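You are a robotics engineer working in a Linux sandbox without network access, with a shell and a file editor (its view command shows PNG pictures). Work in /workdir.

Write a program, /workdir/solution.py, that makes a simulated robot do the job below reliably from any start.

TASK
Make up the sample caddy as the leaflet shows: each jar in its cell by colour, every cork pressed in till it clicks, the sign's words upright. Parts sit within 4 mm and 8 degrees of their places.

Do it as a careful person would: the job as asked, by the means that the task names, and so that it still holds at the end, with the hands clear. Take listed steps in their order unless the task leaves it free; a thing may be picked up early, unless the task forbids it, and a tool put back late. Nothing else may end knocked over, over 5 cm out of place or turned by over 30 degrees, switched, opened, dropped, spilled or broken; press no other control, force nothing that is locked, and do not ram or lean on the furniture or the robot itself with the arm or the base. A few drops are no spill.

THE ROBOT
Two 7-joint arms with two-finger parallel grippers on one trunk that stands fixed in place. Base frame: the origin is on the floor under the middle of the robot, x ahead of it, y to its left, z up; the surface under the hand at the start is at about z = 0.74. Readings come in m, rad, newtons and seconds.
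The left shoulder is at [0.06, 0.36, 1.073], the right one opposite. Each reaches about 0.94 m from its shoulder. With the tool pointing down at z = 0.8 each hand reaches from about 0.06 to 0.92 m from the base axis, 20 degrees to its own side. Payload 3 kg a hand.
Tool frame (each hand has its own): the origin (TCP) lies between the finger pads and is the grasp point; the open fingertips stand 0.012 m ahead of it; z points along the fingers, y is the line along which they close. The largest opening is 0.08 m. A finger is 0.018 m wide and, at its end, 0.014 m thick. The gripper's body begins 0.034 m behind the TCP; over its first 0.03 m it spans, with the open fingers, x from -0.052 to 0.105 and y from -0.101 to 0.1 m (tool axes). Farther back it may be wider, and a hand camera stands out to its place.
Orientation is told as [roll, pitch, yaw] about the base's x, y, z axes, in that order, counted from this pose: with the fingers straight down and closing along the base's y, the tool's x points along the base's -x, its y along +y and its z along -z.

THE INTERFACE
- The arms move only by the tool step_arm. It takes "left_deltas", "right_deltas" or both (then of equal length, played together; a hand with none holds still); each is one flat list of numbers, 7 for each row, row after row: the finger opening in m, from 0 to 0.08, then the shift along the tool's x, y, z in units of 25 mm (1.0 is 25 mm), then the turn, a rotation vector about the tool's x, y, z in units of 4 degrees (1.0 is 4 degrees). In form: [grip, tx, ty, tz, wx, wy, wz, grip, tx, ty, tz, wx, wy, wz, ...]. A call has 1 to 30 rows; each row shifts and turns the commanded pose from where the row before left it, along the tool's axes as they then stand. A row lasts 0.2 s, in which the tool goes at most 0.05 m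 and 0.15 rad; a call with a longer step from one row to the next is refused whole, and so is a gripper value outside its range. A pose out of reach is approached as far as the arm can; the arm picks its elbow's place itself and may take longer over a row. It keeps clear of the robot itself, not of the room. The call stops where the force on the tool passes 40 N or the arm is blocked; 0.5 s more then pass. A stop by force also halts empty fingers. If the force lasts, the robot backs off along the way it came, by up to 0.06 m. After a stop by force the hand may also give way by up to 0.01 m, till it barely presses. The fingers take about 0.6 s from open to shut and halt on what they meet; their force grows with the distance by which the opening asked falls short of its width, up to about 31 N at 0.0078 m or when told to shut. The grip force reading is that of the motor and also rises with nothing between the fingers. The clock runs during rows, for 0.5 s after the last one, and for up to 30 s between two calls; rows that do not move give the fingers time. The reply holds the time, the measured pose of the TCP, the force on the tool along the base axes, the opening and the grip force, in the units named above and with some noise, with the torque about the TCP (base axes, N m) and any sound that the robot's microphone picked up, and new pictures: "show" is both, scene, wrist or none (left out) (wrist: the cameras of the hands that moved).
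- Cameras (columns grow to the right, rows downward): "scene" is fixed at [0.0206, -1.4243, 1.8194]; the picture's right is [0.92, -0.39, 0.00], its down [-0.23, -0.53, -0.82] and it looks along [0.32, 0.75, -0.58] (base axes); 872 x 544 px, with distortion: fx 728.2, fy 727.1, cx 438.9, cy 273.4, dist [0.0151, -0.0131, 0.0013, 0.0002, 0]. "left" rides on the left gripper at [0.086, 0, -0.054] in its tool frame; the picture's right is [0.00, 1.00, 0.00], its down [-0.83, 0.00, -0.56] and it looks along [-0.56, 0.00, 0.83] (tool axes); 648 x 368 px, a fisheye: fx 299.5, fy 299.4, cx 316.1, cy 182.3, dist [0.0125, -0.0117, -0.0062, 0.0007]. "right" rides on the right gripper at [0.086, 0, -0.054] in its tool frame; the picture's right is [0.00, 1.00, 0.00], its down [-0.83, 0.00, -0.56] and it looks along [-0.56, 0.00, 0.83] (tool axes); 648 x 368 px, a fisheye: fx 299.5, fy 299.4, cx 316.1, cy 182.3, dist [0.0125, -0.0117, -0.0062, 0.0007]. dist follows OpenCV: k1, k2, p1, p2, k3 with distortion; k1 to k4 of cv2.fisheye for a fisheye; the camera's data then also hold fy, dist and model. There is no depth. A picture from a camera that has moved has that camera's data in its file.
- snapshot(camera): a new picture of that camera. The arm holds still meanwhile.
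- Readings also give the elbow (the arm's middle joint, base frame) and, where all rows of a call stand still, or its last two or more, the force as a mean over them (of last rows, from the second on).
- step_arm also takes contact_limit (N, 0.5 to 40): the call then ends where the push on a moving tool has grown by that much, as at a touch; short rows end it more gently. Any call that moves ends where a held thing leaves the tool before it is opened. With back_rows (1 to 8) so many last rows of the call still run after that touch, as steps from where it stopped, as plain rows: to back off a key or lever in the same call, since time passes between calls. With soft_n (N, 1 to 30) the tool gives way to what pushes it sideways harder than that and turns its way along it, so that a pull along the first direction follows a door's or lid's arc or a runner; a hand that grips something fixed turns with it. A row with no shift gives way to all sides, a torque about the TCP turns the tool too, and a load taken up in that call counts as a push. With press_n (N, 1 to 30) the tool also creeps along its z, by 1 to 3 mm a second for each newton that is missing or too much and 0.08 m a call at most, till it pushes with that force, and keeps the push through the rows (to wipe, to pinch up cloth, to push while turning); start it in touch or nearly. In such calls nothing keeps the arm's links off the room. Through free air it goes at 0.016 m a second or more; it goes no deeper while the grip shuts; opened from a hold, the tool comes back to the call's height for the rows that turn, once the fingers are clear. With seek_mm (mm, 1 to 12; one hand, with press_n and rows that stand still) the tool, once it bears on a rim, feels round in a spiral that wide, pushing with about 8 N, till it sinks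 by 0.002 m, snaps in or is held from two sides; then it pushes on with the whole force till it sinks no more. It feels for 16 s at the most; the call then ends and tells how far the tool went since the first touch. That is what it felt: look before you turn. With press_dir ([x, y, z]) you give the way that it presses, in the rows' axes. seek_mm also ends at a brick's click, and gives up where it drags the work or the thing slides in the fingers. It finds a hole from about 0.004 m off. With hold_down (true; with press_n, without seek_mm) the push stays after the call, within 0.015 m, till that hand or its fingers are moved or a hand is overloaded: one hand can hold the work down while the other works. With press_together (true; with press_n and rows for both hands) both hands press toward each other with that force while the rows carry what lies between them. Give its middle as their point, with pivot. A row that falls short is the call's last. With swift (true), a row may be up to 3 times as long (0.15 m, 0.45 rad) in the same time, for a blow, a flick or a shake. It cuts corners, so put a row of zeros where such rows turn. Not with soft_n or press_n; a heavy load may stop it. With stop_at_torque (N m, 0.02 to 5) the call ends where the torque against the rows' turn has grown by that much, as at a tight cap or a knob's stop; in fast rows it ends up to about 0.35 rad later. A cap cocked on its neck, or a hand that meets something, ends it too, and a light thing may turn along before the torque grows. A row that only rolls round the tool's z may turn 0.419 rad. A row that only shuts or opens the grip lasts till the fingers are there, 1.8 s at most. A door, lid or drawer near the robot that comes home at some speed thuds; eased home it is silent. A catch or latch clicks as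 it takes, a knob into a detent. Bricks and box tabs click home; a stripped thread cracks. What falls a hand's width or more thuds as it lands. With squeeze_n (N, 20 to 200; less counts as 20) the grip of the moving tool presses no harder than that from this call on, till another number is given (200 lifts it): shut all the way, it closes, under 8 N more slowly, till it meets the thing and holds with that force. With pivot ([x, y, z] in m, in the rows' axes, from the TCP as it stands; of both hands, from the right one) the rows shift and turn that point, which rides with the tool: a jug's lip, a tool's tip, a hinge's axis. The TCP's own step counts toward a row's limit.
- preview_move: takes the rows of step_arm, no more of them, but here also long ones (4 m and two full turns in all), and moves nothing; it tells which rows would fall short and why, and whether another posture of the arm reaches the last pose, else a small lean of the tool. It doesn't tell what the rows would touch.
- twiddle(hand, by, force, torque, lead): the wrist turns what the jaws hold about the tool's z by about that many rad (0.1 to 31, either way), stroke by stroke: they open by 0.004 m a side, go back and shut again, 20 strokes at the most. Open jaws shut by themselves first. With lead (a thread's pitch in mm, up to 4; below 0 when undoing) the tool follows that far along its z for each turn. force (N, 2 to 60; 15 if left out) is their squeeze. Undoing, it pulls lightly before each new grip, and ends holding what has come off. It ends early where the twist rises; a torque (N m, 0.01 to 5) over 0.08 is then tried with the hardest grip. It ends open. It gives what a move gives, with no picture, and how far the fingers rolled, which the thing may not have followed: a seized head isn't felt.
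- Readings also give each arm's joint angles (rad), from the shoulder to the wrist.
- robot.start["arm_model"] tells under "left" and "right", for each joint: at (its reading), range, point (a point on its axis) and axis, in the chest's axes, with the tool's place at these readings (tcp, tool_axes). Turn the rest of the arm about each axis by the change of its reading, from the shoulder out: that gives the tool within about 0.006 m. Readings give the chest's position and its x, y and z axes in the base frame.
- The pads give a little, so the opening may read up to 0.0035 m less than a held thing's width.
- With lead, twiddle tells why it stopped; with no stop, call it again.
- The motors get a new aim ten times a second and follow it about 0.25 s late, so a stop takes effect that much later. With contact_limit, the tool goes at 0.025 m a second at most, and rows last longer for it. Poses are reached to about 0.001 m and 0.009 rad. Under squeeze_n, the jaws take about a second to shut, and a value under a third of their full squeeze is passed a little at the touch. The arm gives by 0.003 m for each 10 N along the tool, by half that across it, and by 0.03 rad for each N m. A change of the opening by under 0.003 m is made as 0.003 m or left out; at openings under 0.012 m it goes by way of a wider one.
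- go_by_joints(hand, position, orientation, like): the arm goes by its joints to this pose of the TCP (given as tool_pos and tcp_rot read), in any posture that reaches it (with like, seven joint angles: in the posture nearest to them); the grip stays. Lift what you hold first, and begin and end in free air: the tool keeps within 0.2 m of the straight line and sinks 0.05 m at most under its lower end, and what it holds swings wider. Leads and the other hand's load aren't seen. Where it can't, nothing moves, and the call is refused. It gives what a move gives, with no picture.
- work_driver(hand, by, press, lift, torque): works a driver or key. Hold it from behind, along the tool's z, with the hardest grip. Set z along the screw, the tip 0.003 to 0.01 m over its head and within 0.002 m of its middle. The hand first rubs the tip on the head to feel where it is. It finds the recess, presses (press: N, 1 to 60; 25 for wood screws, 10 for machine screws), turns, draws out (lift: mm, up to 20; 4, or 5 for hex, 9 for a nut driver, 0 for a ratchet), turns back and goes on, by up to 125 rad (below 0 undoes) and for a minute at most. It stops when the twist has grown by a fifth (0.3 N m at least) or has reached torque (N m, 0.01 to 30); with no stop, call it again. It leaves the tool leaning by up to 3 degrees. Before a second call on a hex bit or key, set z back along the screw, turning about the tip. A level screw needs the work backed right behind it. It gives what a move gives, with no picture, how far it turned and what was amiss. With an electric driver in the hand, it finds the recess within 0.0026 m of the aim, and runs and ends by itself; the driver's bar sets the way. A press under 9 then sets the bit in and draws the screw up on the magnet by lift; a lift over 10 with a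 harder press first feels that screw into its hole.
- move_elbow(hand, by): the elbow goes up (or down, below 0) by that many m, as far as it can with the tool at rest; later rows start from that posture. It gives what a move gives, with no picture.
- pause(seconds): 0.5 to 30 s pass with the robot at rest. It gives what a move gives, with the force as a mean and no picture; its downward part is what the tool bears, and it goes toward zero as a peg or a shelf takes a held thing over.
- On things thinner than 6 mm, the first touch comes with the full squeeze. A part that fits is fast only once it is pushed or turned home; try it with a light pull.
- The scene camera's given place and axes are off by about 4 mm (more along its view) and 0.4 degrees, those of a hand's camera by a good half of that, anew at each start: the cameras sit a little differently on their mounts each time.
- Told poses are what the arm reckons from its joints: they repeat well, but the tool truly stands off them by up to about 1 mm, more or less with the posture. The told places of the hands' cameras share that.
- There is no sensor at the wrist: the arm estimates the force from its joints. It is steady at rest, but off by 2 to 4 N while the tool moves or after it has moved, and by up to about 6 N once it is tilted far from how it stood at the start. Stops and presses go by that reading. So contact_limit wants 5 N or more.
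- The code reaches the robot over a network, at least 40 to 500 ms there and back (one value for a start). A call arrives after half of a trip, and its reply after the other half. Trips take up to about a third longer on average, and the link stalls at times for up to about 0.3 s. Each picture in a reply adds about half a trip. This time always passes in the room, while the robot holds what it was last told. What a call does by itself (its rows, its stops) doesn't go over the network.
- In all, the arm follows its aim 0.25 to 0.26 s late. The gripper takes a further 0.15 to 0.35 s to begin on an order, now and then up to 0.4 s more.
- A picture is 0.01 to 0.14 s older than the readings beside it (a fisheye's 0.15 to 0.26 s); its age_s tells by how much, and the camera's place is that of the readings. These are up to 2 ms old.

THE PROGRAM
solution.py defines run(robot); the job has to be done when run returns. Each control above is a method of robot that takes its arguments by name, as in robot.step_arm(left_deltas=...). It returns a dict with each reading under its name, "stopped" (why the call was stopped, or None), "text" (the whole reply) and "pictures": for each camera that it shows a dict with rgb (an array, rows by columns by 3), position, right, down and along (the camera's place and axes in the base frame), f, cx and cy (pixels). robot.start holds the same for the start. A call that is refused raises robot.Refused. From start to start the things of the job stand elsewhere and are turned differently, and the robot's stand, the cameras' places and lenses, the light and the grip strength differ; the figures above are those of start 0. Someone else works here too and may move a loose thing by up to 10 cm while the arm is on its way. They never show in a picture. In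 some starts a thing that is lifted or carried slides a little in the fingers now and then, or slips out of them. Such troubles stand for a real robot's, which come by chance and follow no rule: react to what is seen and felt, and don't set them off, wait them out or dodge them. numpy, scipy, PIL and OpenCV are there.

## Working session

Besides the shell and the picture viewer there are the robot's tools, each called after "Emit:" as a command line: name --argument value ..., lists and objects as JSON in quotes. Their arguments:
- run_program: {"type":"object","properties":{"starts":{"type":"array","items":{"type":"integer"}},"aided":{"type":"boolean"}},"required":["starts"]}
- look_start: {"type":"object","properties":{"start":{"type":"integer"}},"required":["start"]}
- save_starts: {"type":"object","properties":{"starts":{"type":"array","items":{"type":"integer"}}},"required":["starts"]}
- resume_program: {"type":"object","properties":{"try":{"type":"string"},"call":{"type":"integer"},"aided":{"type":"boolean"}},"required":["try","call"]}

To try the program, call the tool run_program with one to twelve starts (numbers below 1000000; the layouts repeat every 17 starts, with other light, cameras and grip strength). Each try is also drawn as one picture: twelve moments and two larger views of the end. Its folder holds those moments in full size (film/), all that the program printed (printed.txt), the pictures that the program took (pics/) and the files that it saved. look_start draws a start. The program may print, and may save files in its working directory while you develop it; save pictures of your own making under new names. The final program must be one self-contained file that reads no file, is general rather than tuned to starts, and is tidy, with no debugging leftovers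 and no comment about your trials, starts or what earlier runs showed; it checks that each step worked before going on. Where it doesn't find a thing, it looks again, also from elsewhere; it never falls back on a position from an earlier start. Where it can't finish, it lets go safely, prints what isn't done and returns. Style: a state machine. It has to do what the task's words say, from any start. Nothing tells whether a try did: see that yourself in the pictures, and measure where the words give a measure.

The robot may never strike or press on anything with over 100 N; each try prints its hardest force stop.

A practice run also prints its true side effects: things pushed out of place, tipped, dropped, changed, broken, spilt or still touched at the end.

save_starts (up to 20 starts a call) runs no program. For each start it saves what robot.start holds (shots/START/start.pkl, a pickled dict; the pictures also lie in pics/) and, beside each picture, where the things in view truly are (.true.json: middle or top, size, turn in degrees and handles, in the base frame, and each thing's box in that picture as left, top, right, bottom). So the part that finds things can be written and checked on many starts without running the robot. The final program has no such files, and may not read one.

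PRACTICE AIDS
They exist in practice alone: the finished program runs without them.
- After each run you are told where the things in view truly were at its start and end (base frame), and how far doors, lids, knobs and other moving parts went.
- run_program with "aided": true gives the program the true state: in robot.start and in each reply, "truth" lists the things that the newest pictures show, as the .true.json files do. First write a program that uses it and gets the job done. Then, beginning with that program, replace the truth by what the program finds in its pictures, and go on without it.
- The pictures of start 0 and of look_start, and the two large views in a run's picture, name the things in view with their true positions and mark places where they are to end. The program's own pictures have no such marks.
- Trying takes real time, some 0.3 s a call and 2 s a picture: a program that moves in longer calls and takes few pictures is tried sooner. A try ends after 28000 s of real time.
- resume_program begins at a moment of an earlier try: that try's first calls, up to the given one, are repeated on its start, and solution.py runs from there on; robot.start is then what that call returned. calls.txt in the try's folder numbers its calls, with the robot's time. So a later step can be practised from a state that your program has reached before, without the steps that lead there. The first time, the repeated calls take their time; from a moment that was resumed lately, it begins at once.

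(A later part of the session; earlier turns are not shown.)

Emit:
run_program --starts '[152,153,154,155,156,157,158,159,160,161,162,163]' --aided true

```text
start 152: the program ran to its end; ended at 883 s after 166 calls; force stops 0; side effects: caddy header is still touched; picture: runs/030_start152/film.png
truly, at the start (base frame, m): sample caddy middle [0.776, 0.094, 0.762], turned 178.0 degrees; long divider middle [0.891, -0.172, 0.768], turned -90.0 degrees; short divider middle [0.846, -0.172, 0.768], turned -90.0 degrees; short divider middle [0.801, -0.172, 0.768], turned -90.0 degrees; sample jar middle [0.681, 0.358, 0.778], turned -77.0 degrees; sample jar middle [0.851, 0.507, 0.778], turned 47.0 degrees; sample jar middle [0.65, 0.429, 0.778], turned 81.0 degrees; sample jar middle [0.838, 0.235, 0.778], turned -2.0 degrees; sample jar middle [0.675, 0.247, 0.778], turned 9.0 degrees; sample jar middle [0.851, 0.358, 0.778], turned -90.0 degrees; sample spoon middle [0.886, -0.322, 0.802], turned -90.0 degrees; header sign middle [0.936, -0.172, 0.805], turned -90.0 degrees; cork stopper middle [0.648, -0.131, 0.759], turned 127.0 degrees; cork stopper middle [0.782, -0.304, 0.759], turned 72.0 degrees; cork stopper middle [0.544, -0.064, 0.751], turned 105.0 degrees; cork stopper middle [0.665, -0.045, 0.756], turned 179.0 degrees
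truly, at the end (base frame, m): sample caddy middle [0.44, 0.018, 0.762], turned -90.0 degrees; long divider middle [0.432, 0.034, 0.774], turned -90.0 degrees; short divider middle [0.745, -0.175, 0.768], turned -90.0 degrees; short divider middle [0.432, 0.059, 0.774], turned 0.0 degrees; sample jar middle [0.681, 0.358, 0.778], turned -77.0 degrees; sample jar middle [0.851, 0.507, 0.778], turned 47.0 degrees; sample jar middle [0.65, 0.429, 0.778], turned 81.0 degrees; sample jar middle [0.838, 0.235, 0.778], turned -2.0 degrees; sample jar middle [0.675, 0.247, 0.778], turned 9.0 degrees; sample jar middle [0.851, 0.358, 0.778], turned -90.0 degrees; sample spoon middle [0.517, -0.141, 0.745], turned -5.0 degrees; header sign middle [0.472, 0.368, 0.962], turned -60.0 degrees; cork stopper middle [0.551, -0.137, 0.759], turned 125.0 degrees; cork stopper middle [0.684, -0.307, 0.759], turned 73.0 degrees; cork stopper middle [0.544, -0.064, 0.751], turned 105.0 degrees; cork stopper middle [0.665, -0.045, 0.756], turned 179.0 degrees
{'first short divider': 11, 'spoon': 10}
Giving up: the spoon offers no grip.
['long divider', 'first short divider'] sign held True

start 153: the program ran to its end; ended at 646 s after 121 calls; force stops 0; side effects: none; picture: runs/030_start153/film.png
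truly, at the start (base frame, m): sample caddy middle [0.655, -0.043, 0.762], turned 12.0 degrees; long divider middle [0.791, -0.272, 0.768], turned -90.0 degrees; short divider middle [0.746, -0.272, 0.768], turned -90.0 degrees; short divider middle [0.701, -0.272, 0.768], turned -90.0 degrees; sample jar middle [0.624, 0.237, 0.778], turned -80.0 degrees; sample jar middle [0.709, 0.365, 0.778], turned 70.0 degrees; sample jar middle [0.61, 0.387, 0.778], turned -141.0 degrees; sample jar middle [0.736, 0.165, 0.778], turned -15.0 degrees; sample jar middle [0.535, 0.061, 0.761], turned 175.0 degrees; sample jar middle [0.751, 0.258, 0.778], turned -90.0 degrees; sample spoon middle [0.786, -0.422, 0.802], turned -90.0 degrees; header sign middle [0.836, -0.272, 0.805], turned -90.0 degrees; cork stopper middle [0.411, -0.384, 0.751], turned 25.0 degrees; cork stopper middle [0.894, -0.285, 0.756], turned 64.0 degrees; cork stopper middle [0.458, -0.023, 0.751], turned -99.0 degrees; cork stopper middle [0.819, -0.081, 0.751], turned 173.0 degrees
truly, at the end (base frame, m): sample caddy middle [0.4, -0.166, 0.762], turned -90.0 degrees; long divider middle [0.424, -0.156, 0.778], turned 115.0 degrees; short divider middle [0.748, -0.272, 0.768], turned -90.0 degrees; short divider middle [0.703, -0.272, 0.768], turned -90.0 degrees; sample jar middle [0.624, 0.237, 0.778], turned -80.0 degrees; sample jar middle [0.709, 0.365, 0.778], turned 70.0 degrees; sample jar middle [0.61, 0.387, 0.778], turned -141.0 degrees; sample jar middle [0.736, 0.165, 0.778], turned -15.0 degrees; sample jar middle [0.535, 0.061, 0.761], turned 175.0 degrees; sample jar middle [0.751, 0.258, 0.778], turned -90.0 degrees; sample spoon middle [0.788, -0.422, 0.802], turned -90.0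 degrees; header sign middle [0.454, 0.058, 0.741], turned -79.0 degrees; cork stopper middle [0.411, -0.384, 0.751], turned 25.0 degrees; cork stopper middle [0.894, -0.285, 0.756], turned 64.0 degrees; cork stopper middle [0.463, -0.028, 0.755], turned -109.0 degrees; cork stopper middle [0.819, -0.081, 0.751], turned 173.0 degrees
{'long divider': 7, 'sign': 12}
Giving up: the long divider cannot be moved.
Not done: long divider, first short divider, second short divider, red jar, yellow jar, green jar, blue jar, orange jar, purple jar, cork of the red jar, cork of the yellow jar, cork of the green jar, cork of the blue jar, cork of the orange jar, cork of the purple jar, spoon, sign
[] sign held False

start 154: the program ran to its end; ended at 724 s after 118 calls; force stops 0; side effects: none; picture: runs/030_start154/film.png
truly, at the start (base frame, m): sample caddy middle [0.742, 0.166, 0.762], turned -177.0 degrees; long divider middle [0.791, -0.122, 0.768], turned -90.0 degrees; short divider middle [0.746, -0.122, 0.768], turned -90.0 degrees; short divider middle [0.701, -0.122, 0.768], turned -90.0 degrees; sample jar middle [0.642, 0.433, 0.778], turned -96.0 degrees; sample jar middle [0.762, 0.548, 0.778], turned 139.0 degrees; sample jar middle [0.563, 0.452, 0.778], turned 89.0 degrees; sample jar middle [0.787, 0.329, 0.778], turned -117.0 degrees; sample jar middle [0.696, 0.297, 0.778], turned 157.0 degrees; sample jar middle [0.808, 0.435, 0.778], turned -173.0 degrees; sample spoon middle [0.786, -0.272, 0.802], turned -90.0 degrees; header sign middle [0.836, -0.122, 0.805], turned -90.0 degrees; cork stopper middle [0.525, 0.185, 0.751], turned 129.0 degrees; cork stopper middle [0.795, 0.056, 0.751], turned 59.0 degrees; cork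 stopper middle [0.656, -0.35, 0.756], turned 171.0 degrees; cork stopper middle [0.654, 0.041, 0.751], turned 127.0 degrees
truly, at the end (base frame, m): sample caddy middle [0.402, 0.02, 0.762], turned -90.0 degrees; long divider middle [0.394, 0.036, 0.774], turned -90.0 degrees; short divider middle [0.743, -0.122, 0.768], turned -90.0 degrees; short divider middle [0.516, -0.021, 0.752], turned -131.0 degrees; sample jar middle [0.642, 0.433, 0.778], turned -96.0 degrees; sample jar middle [0.762, 0.548, 0.778], turned 139.0 degrees; sample jar middle [0.563, 0.452, 0.778], turned 89.0 degrees; sample jar middle [0.787, 0.329, 0.778], turned -117.0 degrees; sample jar middle [0.696, 0.297, 0.778], turned 157.0 degrees; sample jar middle [0.808, 0.435, 0.778], turned -173.0 degrees; sample spoon middle [0.785, -0.272, 0.802], turned -90.0 degrees; header sign middle [0.539, -0.07, 0.749], turned -78.0 degrees; cork stopper middle [0.525, 0.185, 0.751], turned 129.0 degrees; cork stopper middle [0.795, 0.056, 0.751], turned 59.0 degrees; cork stopper middle [0.656, -0.35, 0.756], turned 171.0 degrees; cork stopper middle [0.654, 0.041, 0.751], turned 127.0 degrees
{'first short divider': 11, 'sign': 8}
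Giving up: the first short divider offers no grip.
Not done: first short divider, second short divider, red jar, yellow jar, green jar, blue jar, orange jar, purple jar, cork of the red jar, cork of the yellow jar, cork of the green jar, cork of the blue jar, cork of the orange jar, cork of the purple jar, spoon, sign
['long divider'] sign held False

start 155: the program ran to its end; ended at 458 s after 121 calls; force stops 0; side effects: caddy header is still touched; picture: runs/030_start155/film.png
truly, at the start (base frame, m): sample caddy middle [0.662, 0.06, 0.762], turned 152.0 degrees; long divider middle [0.791, -0.172, 0.768], turned -90.0 degrees; short divider middle [0.746, -0.172, 0.768], turned -90.0 degrees; short divider middle [0.701, -0.172, 0.768], turned -90.0 degrees; sample jar middle [0.57, 0.373, 0.778], turned 122.0 degrees; sample jar middle [0.821, 0.401, 0.778], turned 174.0 degrees; sample jar middle [0.641, 0.448, 0.778], turned -90.0 degrees; sample jar middle [0.795, 0.268, 0.778], turned 177.0 degrees; sample jar middle [0.667, 0.215, 0.778], turned 78.0 degrees; sample jar middle [0.748, 0.333, 0.778], turned 79.0 degrees; sample spoon middle [0.786, -0.322, 0.802], turned -90.0 degrees; header sign middle [0.836, -0.172, 0.805], turned -90.0 degrees; cork stopper middle [0.394, -0.05, 0.751], turned 69.0 degrees; cork stopper middle [0.482, -0.058, 0.751], turned 15.0 degrees; cork stopper middle [0.68, -0.368, 0.759], turned 34.0 degrees; cork stopper middle [0.541, -0.302, 0.759], turned 156.0 degrees
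truly, at the end (base frame, m): sample caddy middle [0.398, 0.09, 0.762], turned -89.0 degrees; long divider middle [0.39, 0.106, 0.774], turned 91.0 degrees; short divider middle [0.746, -0.172, 0.768], turned -90.0 degrees; short divider middle [0.701, -0.172, 0.768], turned -90.0 degrees; sample jar middle [0.57, 0.373, 0.778], turned 122.0 degrees; sample jar middle [0.821, 0.401, 0.778], turned 174.0 degrees; sample jar middle [0.641, 0.448, 0.778], turned -90.0 degrees; sample jar middle [0.795, 0.268, 0.778], turned 177.0 degrees; sample jar middle [0.667, 0.215, 0.778], turned 78.0 degrees; sample jar middle [0.748, 0.333, 0.778], turned 79.0 degrees; sample spoon middle [0.392, 0.01, 0.808], turned -94.0 degrees; header sign middle [0.47, 0.369, 0.963], turned -60.0 degrees; cork stopper middle [0.394, -0.05, 0.751], turned 69.0 degrees; cork stopper middle [0.482, -0.058, 0.751], turned 15.0 degrees; cork stopper middle [0.68, -0.368, 0.759], turned 34.0 degrees; cork stopper middle [0.541, -0.302, 0.759], turned 156.0 degrees
{'long divider': 8, 'spoon': 6}
['long divider', 'spoon'] sign held True

start 156: the program ran to its end; ended at 447 s after 144 calls; force stops 0; side effects: caddy header is still touched; picture: runs/030_start156/film.png
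truly, at the start (base frame, m): sample caddy middle [0.746, 0.068, 0.762], turned -90.0 degrees; long divider middle [0.841, -0.172, 0.768], turned -90.0 degrees; short divider middle [0.796, -0.172, 0.768], turned -90.0 degrees; short divider middle [0.751, -0.172, 0.768], turned -90.0 degrees; sample jar middle [0.601, 0.3, 0.778], turned -156.0 degrees; sample jar middle [0.832, 0.408, 0.778], turned -32.0 degrees; sample jar middle [0.606, 0.407, 0.778], turned 59.0 degrees; sample jar middle [0.785, 0.21, 0.778], turned 33.0 degrees; sample jar middle [0.62, 0.225, 0.778], turned -146.0 degrees; sample jar middle [0.826, 0.296, 0.778], turned -149.0 degrees; sample spoon middle [0.836, -0.322, 0.802], turned -90.0 degrees; header sign middle [0.886, -0.172, 0.805], turned -90.0 degrees; cork stopper middle [0.637, 0.077, 0.751], turned 49.0 degrees; cork stopper middle [0.893, -0.395, 0.751], turned 105.0 degrees; cork stopper middle [0.704, -0.348, 0.759], turned -79.0 degrees; cork stopper middle [0.677, -0.074, 0.759], turned -165.0 degrees
truly, at the end (base frame, m): sample caddy middle [0.398, 0.017, 0.762], turned -90.0 degrees; long divider middle [0.39, 0.033, 0.774], turned -90.0 degrees; short divider middle [0.743, -0.173, 0.768], turned -89.0 degrees; short divider middle [0.391, 0.057, 0.774], turned 0.0 degrees; sample jar middle [0.601, 0.3, 0.778], turned -156.0 degrees; sample jar middle [0.832, 0.408, 0.778], turned -32.0 degrees; sample jar middle [0.606, 0.407, 0.778], turned 59.0 degrees; sample jar middle [0.785, 0.21, 0.778], turned 33.0 degrees; sample jar middle [0.62, 0.225, 0.778], turned -146.0 degrees; sample jar middle [0.826, 0.296, 0.778], turned -149.0 degrees; sample spoon middle [0.391, -0.064, 0.808], turned -95.0 degrees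; header sign middle [0.471, 0.369, 0.963], turned -60.0 degrees; cork stopper middle [0.636, 0.077, 0.751], turned 49.0 degrees; cork stopper middle [0.893, -0.395, 0.751], turned 105.0 degrees; cork stopper middle [0.655, -0.35, 0.759], turned -78.0 degrees; cork stopper middle [0.627, -0.077, 0.759], turned -165.0 degrees
{'first short divider': 8, 'spoon': 5}
['long divider', 'first short divider', 'spoon'] sign held True

start 157: the program ran to its end; ended at 1089 s after 242 calls; force stops 0; side effects: none; picture: runs/030_start157/film.png
truly, at the start (base frame, m): sample caddy middle [0.763, 0.05, 0.762], turned 167.0 degrees; long divider middle [0.841, -0.172, 0.768], turned -90.0 degrees; short divider middle [0.796, -0.172, 0.768], turned -90.0 degrees; short divider middle [0.751, -0.172, 0.768], turned -90.0 degrees; sample jar middle [0.634, 0.38, 0.778], turned -81.0 degrees; sample jar middle [0.809, 0.474, 0.778], turned 23.0 degrees; sample jar middle [0.727, 0.555, 0.761], turned 172.0 degrees; sample jar middle [0.801, 0.268, 0.778], turned -90.0 degrees; sample jar middle [0.594, 0.266, 0.778], turned -113.0 degrees; sample jar middle [0.821, 0.38, 0.778], turned 34.0 degrees; sample spoon middle [0.836, -0.322, 0.802], turned -90.0 degrees; header sign middle [0.886, -0.172, 0.805], turned -90.0 degrees; cork stopper middle [0.42, -0.154, 0.751], turned -174.0 degrees; cork stopper middle [0.551, -0.003, 0.751], turned 147.0 degrees; cork stopper middle [0.892, -0.368, 0.759], turned -153.0 degrees; cork stopper middle [0.655, -0.111, 0.759], turned 50.0 degrees
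truly, at the end (base frame, m): sample caddy middle [0.401, 0.015, 0.762], turned -90.0 degrees; long divider middle [0.393, 0.031, 0.774], turned -90.0 degrees; short divider middle [0.743, -0.172, 0.768], turned -90.0 degrees; short divider middle [0.419, 0.022, 0.755], turned 90.0 degrees; sample jar middle [0.634, 0.38, 0.778], turned -81.0 degrees; sample jar middle [0.809, 0.474, 0.778], turned 23.0 degrees; sample jar middle [0.727, 0.555, 0.761], turned 172.0 degrees; sample jar middle [0.801, 0.268, 0.778], turned -90.0 degrees; sample jar middle [0.594, 0.266, 0.778], turned -113.0 degrees; sample jar middle [0.821, 0.38, 0.778], turned 34.0 degrees; sample spoon middle [0.784, -0.322, 0.802], turned -89.0 degrees; header sign middle [0.425, 0.185, 0.741], turned -165.0 degrees; cork stopper middle [0.42, -0.154, 0.751], turned -174.0 degrees; cork stopper middle [0.447, 0.306, 0.751], turned 69.0 degrees; cork stopper middle [0.841, -0.367, 0.759], turned -152.0 degrees; cork stopper middle [0.608, -0.121, 0.763], turned 31.0 degrees
{'first short divider': 3, 'sign': 8}
['long divider'] sign held False

start 158: the program ran to its end; ended at 998 s after 183 calls; force stops 0; side effects: none; picture: runs/030_start158/film.png
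truly, at the start (base frame, m): sample caddy middle [0.714, 0.015, 0.762], turned -33.0 degrees; long divider middle [0.791, -0.222, 0.768], turned -90.0 degrees; short divider middle [0.746, -0.222, 0.768], turned -90.0 degrees; short divider middle [0.701, -0.222, 0.768], turned -90.0 degrees; sample jar middle [0.598, 0.286, 0.778], turned -26.0 degrees; sample jar middle [0.741, 0.454, 0.778], turned 84.0 degrees; sample jar middle [0.624, 0.45, 0.778], turned 85.0 degrees; sample jar middle [0.8, 0.214, 0.778], turned -100.0 degrees; sample jar middle [0.625, 0.164, 0.778], turned 96.0 degrees; sample jar middle [0.801, 0.28, 0.778], turned 12.0 degrees; sample spoon middle [0.786, -0.372, 0.802], turned -90.0 degrees; header sign middle [0.836, -0.222, 0.805], turned -90.0 degrees; cork stopper middle [0.608, -0.293, 0.759], turned -142.0 degrees; cork stopper middle [0.626, -0.139, 0.759], turned -7.0 degrees; cork stopper middle [0.884, -0.381, 0.756], turned -93.0 degrees; cork stopper middle [0.512, -0.176, 0.751], turned 86.0 degrees
truly, at the end (base frame, m): sample caddy middle [0.4, 0.018, 0.762], turned -90.0 degrees; long divider middle [0.392, 0.034, 0.774], turned -90.0 degrees; short divider middle [0.746, -0.222, 0.768], turned -90.0 degrees; short divider middle [0.392, 0.058, 0.774], turned 0.0 degrees; sample jar middle [0.598, 0.286, 0.778], turned -26.0 degrees; sample jar middle [0.741, 0.454, 0.778], turned 84.0 degrees; sample jar middle [0.624, 0.45, 0.778], turned 85.0 degrees; sample jar middle [0.8, 0.214, 0.778], turned -100.0 degrees; sample jar middle [0.625, 0.164, 0.778], turned 96.0 degrees; sample jar middle [0.801, 0.28, 0.778], turned 12.0 degrees; sample spoon middle [0.786, -0.372, 0.802], turned -90.0 degrees; header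 sign middle [0.551, 0.028, 0.741], turned 146.0 degrees; cork stopper middle [0.608, -0.293, 0.759], turned -142.0 degrees; cork stopper middle [0.626, -0.139, 0.759], turned -7.0 degrees; cork stopper middle [0.884, -0.381, 0.756], turned -93.0 degrees; cork stopper middle [0.512, -0.176, 0.751], turned 86.0 degrees
{'first short divider': 12, 'sign': 11}
Giving up: the sign cannot be moved.
Not done: second short divider, red jar, yellow jar, green jar, blue jar, orange jar, purple jar, cork of the red jar, cork of the yellow jar, cork of the green jar, cork of the blue jar, cork of the orange jar, cork of the purple jar, spoon, sign
['long divider', 'first short divider'] sign held False

start 159: the program ran to its end; ended at 620 s after 92 calls; force stops 0; side effects: none; picture: runs/030_start159/film.png
truly, at the start (base frame, m): sample caddy middle [0.729, 0.013, 0.762], turned 171.0 degrees; long divider middle [0.791, -0.222, 0.768], turned -90.0 degrees; short divider middle [0.746, -0.222, 0.768], turned -90.0 degrees; short divider middle [0.701, -0.222, 0.768], turned -90.0 degrees; sample jar middle [0.611, 0.322, 0.778], turned 35.0 degrees; sample jar middle [0.796, 0.505, 0.761], turned -177.0 degrees; sample jar middle [0.665, 0.395, 0.778], turned -36.0 degrees; sample jar middle [0.758, 0.186, 0.778], turned -54.0 degrees; sample jar middle [0.663, 0.237, 0.778], turned 8.0 degrees; sample jar middle [0.818, 0.313, 0.778], turned 161.0 degrees; sample spoon middle [0.786, -0.372, 0.802], turned -90.0 degrees; header sign middle [0.836, -0.222, 0.805], turned -90.0 degrees; cork stopper middle [0.893, -0.42, 0.756], turned 111.0 degrees; cork stopper middle [0.578, -0.382, 0.759], turned -85.0 degrees; cork stopper middle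 [0.704, -0.344, 0.759], turned 79.0 degrees; cork stopper middle [0.567, 0.031, 0.751], turned -24.0 degrees
truly, at the end (base frame, m): sample caddy middle [0.402, 0.023, 0.762], turned -90.0 degrees; long divider middle [0.76, -0.211, 0.763], turned -90.0 degrees; short divider middle [0.745, -0.222, 0.768], turned -90.0 degrees; short divider middle [0.701, -0.222, 0.768], turned -90.0 degrees; sample jar middle [0.611, 0.322, 0.778], turned 35.0 degrees; sample jar middle [0.796, 0.505, 0.761], turned -177.0 degrees; sample jar middle [0.665, 0.395, 0.778], turned -36.0 degrees; sample jar middle [0.758, 0.186, 0.778], turned -54.0 degrees; sample jar middle [0.663, 0.237, 0.778], turned 8.0 degrees; sample jar middle [0.818, 0.313, 0.778], turned 161.0 degrees; sample spoon middle [0.786, -0.372, 0.802], turned -90.0 degrees; header sign middle [0.525, -0.021, 0.741], turned -90.0 degrees; cork stopper middle [0.893, -0.42, 0.756], turned 111.0 degrees; cork stopper middle [0.578, -0.382, 0.759], turned -85.0 degrees; cork stopper middle [0.704, -0.344, 0.759], turned 79.0 degrees; cork stopper middle [0.595, 0.026, 0.751], turned -9.0 degrees
{'long divider': 3, 'sign': 13}
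Giving up: the long divider cannot be moved.
Not done: long divider, first short divider, second short divider, red jar, yellow jar, green jar, blue jar, orange jar, purple jar, cork of the red jar, cork of the yellow jar, cork of the green jar, cork of the blue jar, cork of the orange jar, cork of the purple jar, spoon, sign
[] sign held False

start 160: the program ran to its end; ended at 433 s after 122 calls; force stops 0; side effects: caddy header is still touched; picture: runs/030_start160/film.png
truly, at the start (base frame, m): sample caddy middle [0.765, -0.029, 0.762], turned -109.0 degrees; long divider middle [0.841, -0.272, 0.768], turned -90.0 degrees; short divider middle [0.796, -0.272, 0.768], turned -90.0 degrees; short divider middle [0.751, -0.272, 0.768], turned -90.0 degrees; sample jar middle [0.639, 0.321, 0.778], turned 51.0 degrees; sample jar middle [0.859, 0.372, 0.778], turned 98.0 degrees; sample jar middle [0.667, 0.462, 0.77], turned 165.0 degrees; sample jar middle [0.785, 0.165, 0.778], turned -64.0 degrees; sample jar middle [0.64, 0.166, 0.778], turned 89.0 degrees; sample jar middle [0.801, 0.258, 0.778], turned -90.0 degrees; sample spoon middle [0.836, -0.422, 0.802], turned -90.0 degrees; header sign middle [0.886, -0.272, 0.805], turned -90.0 degrees; cork stopper middle [0.519, -0.346, 0.751], turned -130.0 degrees; cork stopper middle [0.541, -0.255, 0.751], turned 123.0 degrees; cork stopper middle [0.594, -0.11, 0.751], turned 93.0 degrees; cork stopper middle [0.847, -0.503, 0.751], turned -150.0 degrees
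truly, at the end (base frame, m): sample caddy middle [0.4, 0.017, 0.762], turned -90.0 degrees; long divider middle [0.392, 0.033, 0.774], turned -90.0 degrees; short divider middle [0.497, -0.073, 0.759], turned -152.0 degrees; short divider middle [0.392, 0.058, 0.774], turned -180.0 degrees; sample jar middle [0.639, 0.321, 0.778], turned 51.0 degrees; sample jar middle [0.859, 0.372, 0.778], turned 98.0 degrees; sample jar middle [0.667, 0.462, 0.77], turned 165.0 degrees; sample jar middle [0.785, 0.165, 0.778], turned -64.0 degrees; sample jar middle [0.64, 0.166, 0.778], turned 89.0 degrees; sample jar middle [0.801, 0.258, 0.778], turned -90.0 degrees; sample spoon middle [0.783, -0.422, 0.802], turned -90.0 degrees; header sign middle [0.47, 0.37, 0.963], turned -60.0 degrees; cork stopper middle [0.515, -0.346, 0.751], turned -132.0 degrees; cork stopper middle [0.515, -0.255, 0.751], turned 117.0 degrees; cork stopper middle [0.594, -0.11, 0.751], turned 93.0 degrees; cork stopper middle [0.847, -0.503, 0.751], turned -150.0 degrees
{'second short divider': 11, 'spoon': 7}
Giving up: the second short divider offers no grip.
['long divider', 'first short divider'] sign held True

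start 161: the program ran to its end; ended at 884 s after 208 calls; force stops 0; side effects: none; picture: runs/030_start161/film.png
truly, at the start (base frame, m): sample caddy middle [0.751, 0.069, 0.762], turned 145.0 degrees; long divider middle [0.841, -0.172, 0.768], turned -90.0 degrees; short divider middle [0.796, -0.172, 0.768], turned -90.0 degrees; short divider middle [0.751, -0.172, 0.768], turned -90.0 degrees; sample jar middle [0.613, 0.378, 0.778], turned -132.0 degrees; sample jar middle [0.806, 0.479, 0.778], turned 77.0 degrees; sample jar middle [0.686, 0.53, 0.77], turned 64.0 degrees; sample jar middle [0.788, 0.306, 0.778], turned 48.0 degrees; sample jar middle [0.608, 0.27, 0.778], turned -136.0 degrees; sample jar middle [0.833, 0.386, 0.778], turned -60.0 degrees; sample spoon middle [0.836, -0.322, 0.802], turned -90.0 degrees; header sign middle [0.886, -0.172, 0.805], turned -90.0 degrees; cork stopper middle [0.583, 0.006, 0.751], turned 45.0 degrees; cork stopper middle [0.599, -0.324, 0.759], turned -124.0 degrees; cork stopper middle [0.609, -0.109, 0.759], turned -11.0 degrees; cork stopper middle [0.688, -0.162, 0.759], turned -22.0 degrees
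truly, at the end (base frame, m): sample caddy middle [0.401, 0.018, 0.762], turned -91.0 degrees; long divider middle [0.393, 0.033, 0.774], turned 89.0 degrees; short divider middle [0.745, -0.171, 0.768], turned -90.0 degrees; short divider middle [0.7, -0.171, 0.768], turned -90.0 degrees; sample jar middle [0.613, 0.378, 0.778], turned -132.0 degrees; sample jar middle [0.806, 0.479, 0.778], turned 77.0 degrees; sample jar middle [0.686, 0.53, 0.77], turned 64.0 degrees; sample jar middle [0.788, 0.306, 0.778], turned 48.0 degrees; sample jar middle [0.608, 0.27, 0.778], turned -136.0 degrees; sample jar middle [0.833, 0.386, 0.778], turned -60.0 degrees; sample spoon middle [0.787, -0.32, 0.802], turned -90.0 degrees; header sign middle [0.407, 0.189, 0.741], turned -165.0 degrees; cork stopper middle [0.583, 0.006, 0.751], turned 45.0 degrees; cork stopper middle [0.551, -0.324, 0.759], turned -123.0 degrees; cork stopper middle [0.56, -0.108, 0.759], turned -11.0 degrees; cork stopper middle [0.639, -0.161, 0.759], turned -21.0 degrees
{'long divider': 7, 'sign': 12}
['long divider'] sign held False

start 162: the program ran to its end; ended at 491 s after 147 calls; force stops 0; side effects: caddy header is still touched; picture: runs/030_start162/film.png
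truly, at the start (base frame, m): sample caddy middle [0.746, -0.032, 0.762], turned -90.0 degrees; long divider middle [0.841, -0.272, 0.768], turned -90.0 degrees; short divider middle [0.796, -0.272, 0.768], turned -90.0 degrees; short divider middle [0.751, -0.272, 0.768], turned -90.0 degrees; sample jar middle [0.625, 0.254, 0.778], turned 167.0 degrees; sample jar middle [0.8, 0.399, 0.778], turned -17.0 degrees; sample jar middle [0.67, 0.467, 0.77], turned 172.0 degrees; sample jar middle [0.829, 0.146, 0.778], turned 63.0 degrees; sample jar middle [0.73, 0.165, 0.778], turned 111.0 degrees; sample jar middle [0.846, 0.242, 0.778], turned -138.0 degrees; sample spoon middle [0.836, -0.422, 0.802], turned -90.0 degrees; header sign middle [0.886, -0.272, 0.805], turned -90.0 degrees; cork stopper middle [0.673, -0.297, 0.759], turned -19.0 degrees; cork stopper middle [0.865, -0.044, 0.751], turned -156.0 degrees; cork stopper middle [0.562, -0.122, 0.751], turned -117.0 degrees; cork stopper middle [0.683, -0.533, 0.751], turned -9.0 degrees
truly, at the end (base frame, m): sample caddy middle [0.4, 0.018, 0.762], turned -90.0 degrees; long divider middle [0.392, 0.035, 0.774], turned -90.0 degrees; short divider middle [0.746, -0.273, 0.768], turned -90.0 degrees; short divider middle [0.392, 0.059, 0.774], turned 0.0 degrees; sample jar middle [0.625, 0.254, 0.778], turned 167.0 degrees; sample jar middle [0.8, 0.399, 0.778], turned -17.0 degrees; sample jar middle [0.67, 0.467, 0.77], turned 172.0 degrees; sample jar middle [0.829, 0.146, 0.778], turned 63.0 degrees; sample jar middle [0.73, 0.165, 0.778], turned 111.0 degrees; sample jar middle [0.846, 0.242, 0.778], turned -138.0 degrees; sample spoon middle [0.392, -0.062, 0.808], turned 92.0 degrees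; header sign middle [0.471, 0.369, 0.963], turned -60.0 degrees; cork stopper middle [0.623, -0.299, 0.759], turned -18.0 degrees; cork stopper middle [0.865, -0.044, 0.751], turned -156.0 degrees; cork stopper middle [0.562, -0.122, 0.751], turned -117.0 degrees; cork stopper middle [0.683, -0.533, 0.751], turned -9.0 degrees
{'first short divider': 6, 'spoon': 3}
['long divider', 'first short divider', 'spoon'] sign held True

start 163: the program ran to its end; ended at 1101 s after 204 calls; force stops 0; side effects: none; picture: runs/030_start163/film.png
truly, at the start (base frame, m): sample caddy middle [0.721, 0.005, 0.762], turned -98.0 degrees; long divider middle [0.791, -0.222, 0.768], turned -90.0 degrees; short divider middle [0.746, -0.222, 0.768], turned -90.0 degrees; short divider middle [0.701, -0.222, 0.768], turned -90.0 degrees; sample jar middle [0.58, 0.273, 0.778], turned -90.0 degrees; sample jar middle [0.771, 0.376, 0.778], turned 26.0 degrees; sample jar middle [0.587, 0.384, 0.778], turned -150.0 degrees; sample jar middle [0.777, 0.238, 0.778], turned 67.0 degrees; sample jar middle [0.609, 0.204, 0.778], turned 20.0 degrees; sample jar middle [0.751, 0.308, 0.778], turned -90.0 degrees; sample spoon middle [0.786, -0.372, 0.802], turned -90.0 degrees; header sign middle [0.836, -0.222, 0.805], turned -90.0 degrees; cork stopper middle [0.926, -0.236, 0.751], turned -51.0 degrees; cork stopper middle [0.775, -0.436, 0.755], turned -140.0 degrees; cork stopper middle [0.907, -0.324, 0.751], turned 38.0 degrees; cork stopper middle [0.729, -0.336, 0.759], turned -3.0 degrees
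truly, at the end (base frame, m): sample caddy middle [0.398, 0.022, 0.762], turned -90.0 degrees; long divider middle [0.39, 0.038, 0.774], turned -90.0 degrees; short divider middle [0.742, -0.222, 0.768], turned -90.0 degrees; short divider middle [0.391, 0.062, 0.774], turned 0.0 degrees; sample jar middle [0.58, 0.273, 0.778], turned -90.0 degrees; sample jar middle [0.771, 0.376, 0.778], turned 26.0 degrees; sample jar middle [0.587, 0.384, 0.778], turned -150.0 degrees; sample jar middle [0.777, 0.238, 0.778], turned 67.0 degrees; sample jar middle [0.609, 0.204, 0.778], turned 20.0 degrees; sample jar middle [0.751, 0.308, 0.778], turned -90.0 degrees; sample spoon middle [0.783, -0.371, 0.802], turned -90.0 degrees; header sign middle [0.549, 0.052, 0.741], turned 132.0 degrees; cork stopper middle [0.926, -0.236, 0.751], turned -51.0 degrees; cork stopper middle [0.775, -0.436, 0.755], turned -140.0 degrees; cork stopper middle [0.907, -0.324, 0.751], turned 38.0 degrees; cork stopper middle [0.726, -0.336, 0.759], turned -3.0 degrees
{'first short divider': 7, 'sign': 13}
Giving up: the sign offers no grip.
['long divider', 'first short divider'] sign held False
```

```bash
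cd /workdir; wc -l src/*.py; cat src/j_retriever.py
```

```text
   110 src/a_geom.py
   170 src/b_shapes.py
   149 src/c_parts.py
   244 src/d_vision.py
   234 src/e_find.py
   317 src/f_arm.py
   106 src/g_plan.py
   177 src/h_scene.py
   418 src/i_worker.py
   236 src/j_retriever.py
   485 src/k_job.py
  2646 total
# ------------------------------------------------------------------ taking up what has fallen

# How far from upright a hand may lean, and so a plate, when that is taken by its top edge.
SLANT = 48
SCOOP_OPENING = 0.05

# Up to what slope a plate counts as lying level.
LEVEL = 7

# The tool's pose over a lying spoon's bed, from which the hand can stand it up.
SPOON_SLANT = tool_pose((0, -0.0135, 0.0148), -90, 45, 90)


def bed(part):
    """The frame under the middle of a part that lies, sloping only along its length; its top points along -y."""
    axes = part.pose @ turn(X, -90)
    across = axes[:3, 0 if part.shape is SPOON else 1]
    middle = placed(swing_between(across, across * (1, 1, 0)) @ axes, part.centre)
    return middle @ shift(0, 0, FIGURES[part.shape].boxes[0, 0, 1])


def slope(pose):
    """How far a fallen plate is from lying level."""
    return angle(pose[:3, 1], Z)


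def rise(pose):
    """By how much a fallen part has to be raised before a hand can hold it by its top."""
    return angle(pose[:3, 2], Z) - SLANT


def scooping(plate, pose, grip, degrees):
    """The tool's pose with a finger under a lying plate's top edge, once that has been raised by some degrees."""
    top, raised = (0, 0, plate.height), pose @ turn(X, -rise(pose))
    edge = apply(pose @ turn(X, -degrees), top) - apply(raised, top)
    return moved(raised @ grip, edge + raised[:3, 1] * (SCOOP_OPENING / 2 - (0.0015 if degrees else 0.0045)))


def lifting_steps():
    """The line through both fingertips, step by step from a wall's foot, as they raise the sign.

    One finger presses on the top edge and lifts it a little. Then the other one, still on the
    table, takes over: it reaches well below the edge. Each tip is given as (out, up) in mm.
    """
    tips = [((140, 0), (145, 0)), ((112, 0), (117, 0)), ((111, 8), (116, 0)), ((111, 8), (111, 0)),
            ((115, 8), (110, 0)), ((112, 16), (107, 16))]
    for lift in np.radians((25, 40, 55, 70, 85, 92.5)):
        tips.append([(113 * math.cos(lift) + 3 * math.sin(lift) - 4, 115 * math.sin(lift) - 8)] * 2)
    lines = [np.array([(-44, *first), (44, *second)]) / 1000 for first, second in tips]
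    return [placed(swing_between(X, line[1] - line[0]), line.mean(0)) for line in lines]


def dragging_grips(part):
    """The tool's poses over a plate's bed that have both fingertips on the plate."""
    yaws = (90, -90, 0, 180) if part.shape is SIGN and slope(part.pose) < LEVEL else (90, -90)
    return [backed(tool_pose((0, 0, 0.003 + 0.00015 * abs(lean)), yaw) @ turn(Y, lean), FINGERTIPS)
            for lean in (0, 20, -20) for yaw in yaws]


def pinched_width(shape):
    return 0.010 if shape is SPOON else shape.height


class Retriever(Worker):
    """The skills that get a fallen plate or the spoon back into a hand."""

    def can_touch(self, arm, part, pose, width):
        """Whether the fingertips can come down on a pose, short of the place where the other hand waits."""
        return origin(pose)[1] * arm.outward > -0.22 and self.can_grasp(arm, moved(pose, 0.005 * Z), width + 0.012, part)

    def pinches(self, arm, part, there):
        """The tool's free poses over a bed that take a lying divider by its long edges, or the spoon by its handle."""
        if part.shape is SPOON:
            grips = [tool_pose((0, y, FINGERTIPS), yaw) for y in (-0.005, 0.02, 0.04) for yaw in (90, -90)]
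        else:
            end = part.shape.length / 2 - 0.01
            grips = [tool_pose((share * end, 0, FINGERTIPS), yaw) for share in (0, 0.5, -0.5, 1, -1) for yaw in (0, 180)]
        return [grip for grip in grips if self.can_touch(arm, part, there @ grip, pinched_width(part.shape))]

    def touch(self, arm, pose):
        """Comes down on a pose till it touches, and rests there without pressing."""
        self.fly(arm, moved(pose, 0.014 * Z))
        arm.creep(moved(pose, -0.003 * Z), 7, 0.0015)
        arm.go(placed(arm.aim, origin(arm.pose)))

    def grip_fallen(self, arm, part, hold, widths):
        """Shuts the fingers on a part, or else lets go of it again."""
        opening = arm.opening
        arm.jaws(0.0)
        if not widths[0] < arm.width < widths[1]:
            arm.jaws(opening)
            arm.go(backed(arm.aim))
            self.scene.empty_spots.append(part.centre)
            raise part.missed("did not come between the fingers")
        arm.take(part, hold)

    def pinch(self, arm, part, grip):
        width = pinched_width(part.shape)
        grasp, arm.opening = bed(part) @ grip, width + 0.012
        self.touch(arm, grasp)
        self.grip_fallen(arm, part, inverse(grasp) @ part.pose, (width - 0.005, width + 0.003))

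    def top_grip(self, arm, part, pose):
        """A free (grip, flip) on the top of a part at a pose, or None; a plate that leans too far has to be scooped."""
        usual = usual_grip(part.shape, arm.outward)
        others = [shift(aside, 0, 0) @ usual for aside in (0.025, -0.025)] if part.shape in DIVIDERS else [usual @ turn(Y, 15)]
        for plain, flip in itertools.product([usual] + others, (0, 180)):
            grip = turn(Z, flip) @ plain
            if (self.can_grasp(arm, scooping(part.shape, pose, grip, 0), SCOOP_OPENING, part, 0.001) if rise(pose) > 8
                    else self.can_grasp(arm, pose @ grip, 0.024, part)):
                return grip, flip
        return None

    def take_fallen(self, arm, part):
        """Takes a part so that it can be put in, if it lies well for that; tells whether it does."""
        if part.shape is SPOON and rise(part.pose) > 0:
            if self.can_touch(arm, part, bed(part) @ SPOON_SLANT, 0.014):
                self.pinch(arm, part, SPOON_SLANT)
        elif found := self.top_grip(arm, part, part.pose):
            grip, flip = found
            (self.scoop if rise(part.pose) > 8 else self.take_standing)(arm, part, grip)
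            arm.take(part, arm.hold @ turn(Z, flip))
        return arm.load is part

    def take_standing(self, arm, part, grip):
        arm.opening = 0.024
        self.fly(arm, backed(part.pose @ grip))
        self.close_on(arm, part, part.pose @ grip, (0.001, 0.013))

    def scoop(self, arm, part, grip):
        """Gets a finger under a plate's free top edge, and lifts that as the fingers shut."""
        under, arm.opening = scooping(part.shape, part.pose, grip, 0), SCOOP_OPENING
        self.fly(arm, backed(under))
        arm.go(backed(under, 0.025))
        if not arm.creep(under):
            raise part.missed("has no room for a finger under it")
        lift = rise(part.pose) - math.degrees(0.35 * SCOOP_OPENING / part.shape.height)
        arm.go(scooping(part.shape, part.pose, grip, max(0, lift)), step=0.01)
        self.grip_fallen(arm, part, inverse(grip), PLATE_WIDTHS)

    def carry(self, arm, part, beds):
        """Lays a divider or the spoon on one of the beds; tells whether there was a way to."""
        grips, width = self.pinches(arm, part, bed(part)), pinched_width(part.shape)
        for there, grip in ((there, grip) for there in (beds if grips else ()) for grip in grips):
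            if self.can_touch(arm, part, there @ grip, width):
                self.pinch(arm, part, grip)
                self.touch(arm, there @ grip)
                arm.release(width + 0.012)
                arm.go(moved(arm.aim, 0.05 * Z))
                return True
        return False

    def sliding_route(self, arm, part, obstacles, ending):
        """The fewest beds, a step apart, over which a plate can be dragged to a place that has an `ending`; or None.

        It may leave what it lies on, but not run into anything. One that leans just has to come down, not uphill.
        """
        start, level, leaning = bed(part), max(TABLE, lowest([part.body])), slope(part.pose) > LEVEL
        footprint = grid((1, 1, 0), 1 / 9) * (part.shape.length / 2, part.shape.height / 2, 0)
        steps = [(x, y, 0) for x in (0, -1, 1) for y in (0, -1, 1)]
        if leaning:
            steps = [step for step in steps if unit(step[:2]) @ unit(part.pose[:2, 1]) > -0.3]
        else:
            steps += [(0, 0, -1), (0, 0, 1)]
        grips = dragging_grips(part)

        def bed_at(place):
            return moved(start @ turn(Z, 22.5 * place[2]), 0.02 * np.array([*place[:2], 0]))

        @functools.cache
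        def overlaps(place):
            points = apply(bed_at(place), footprint) * (1, 1, 0)
            points = np.vstack([points + (height + 0.007) * Z for height in (level, TABLE)])
            return np.array([(shape.distance(apply(inverse(pose), points)) < 0.003).reshape(2, -1).sum(1)
                             for shape, pose in obstacles])

        @functools.cache
        def holds(place, choice):
            return self.can_touch(arm, part, bed_at(place) @ grips[choice], 0.04)

        def passable(here, there):
            return (origin(bed_at(there))[0] > 0.33 and (overlaps(there) <= overlaps(here)).all()
                    and any(holds(here, choice) and holds(there, choice) for choice in range(len(grips))))

        trails, reached = collections.deque([[(0, 0, 0)]]), {(0, 0, 0)}
        while trails and len(reached) < 5000:
            trail = trails.popleft()
            here = trail[-1]
            rest = (None if overlaps(here)[:, 0].any() else []) if leaning else ending(bed_at(here))
            if rest is not None and len(trail + rest) > 1:
                return [bed_at(place) for place in trail] + rest
            for x, y, spin in steps:
                there = here[0] + x, here[1] + y, (here[2] + spin) % 16
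                if there not in reached and passable(here, there):
                    reached.add(there)
                    trails.append(trail + [there])
        return None

    def slide(self, arm, part, route):
        """Drags a plate under the fingertips as far along a route of beds as one grip lasts."""
        ways = ([there @ grip for there in route] for grip in dragging_grips(part))
        tools = max((list(itertools.takewhile(lambda tool: self.can_touch(arm, part, tool, 0.04), way)) for way in ways), key=len)
        if len(tools) < 2:
            raise Trouble(f"the hand has no room to drag the {part.name}")
        arm.opening = 0.052
        self.touch(arm, tools[0])
        lying, lift = inverse(arm.aim) @ part.pose, origin(arm.aim) - origin(tools[0])
        arm.press(6, [arm.aim] * 4 + [moved(pose, lift) for pose in arm.way(tools, 0.007, 0.05)])
        part.pose = arm.pose @ lying
        arm.aim = placed(arm.aim, origin(arm.pose))
        arm.go(moved(arm.aim, 0.05 * Z))

    def walls(self):
        """Frames at the foot of the caddy's ends and back, with their y pointing away from it."""
        return [self.scene.caddy.pose @ turn(Z, yaw) @ shift(0, out, 0)
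                for yaw, out in ((-90, 0.098), (0, 0.065), (90, 0.098))]

    def ledges(self, arm, part):
        """Beds on the caddy's walls on which a divider's top edge juts out so that a hand can scoop it."""
        lying = shift(0, part.shape.height / 2, 0.0015) @ turn(X, 90)
        others = self.scene.bodies(part, self.scene.caddy)
        for wall, along in itertools.product(self.walls(), (0, 0.015, -0.015, 0.03, -0.03)):
            ledge = wall @ shift(along, -0.004, CADDY_TOP) @ turn(Z, 180)
            if gap((part.shape, ledge @ lying), others) > 0.002 and self.top_grip(arm, part, ledge @ lying):
                yield ledge

    def lifting_arc(self, wall):
        """An arm, and the way on which its fingers' sides raise the sign from a wall's foot till it leans on it; or None."""
        arms = sorted(self.rig.arms, key=lambda arm: np.linalg.norm(arm.shoulder - origin(wall)))
        for arm, yaw in itertools.product(arms, (-90, 90)):
            arc = [wall @ step @ turn(X, 3) @ tool_pose((0, 0.009, FINGERTIPS), yaw) for step in lifting_steps()]
            if all(self.can_touch(arm, self.scene.sign, pose, 0.048) for pose in arc):
                return arm, arc
        return None
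```

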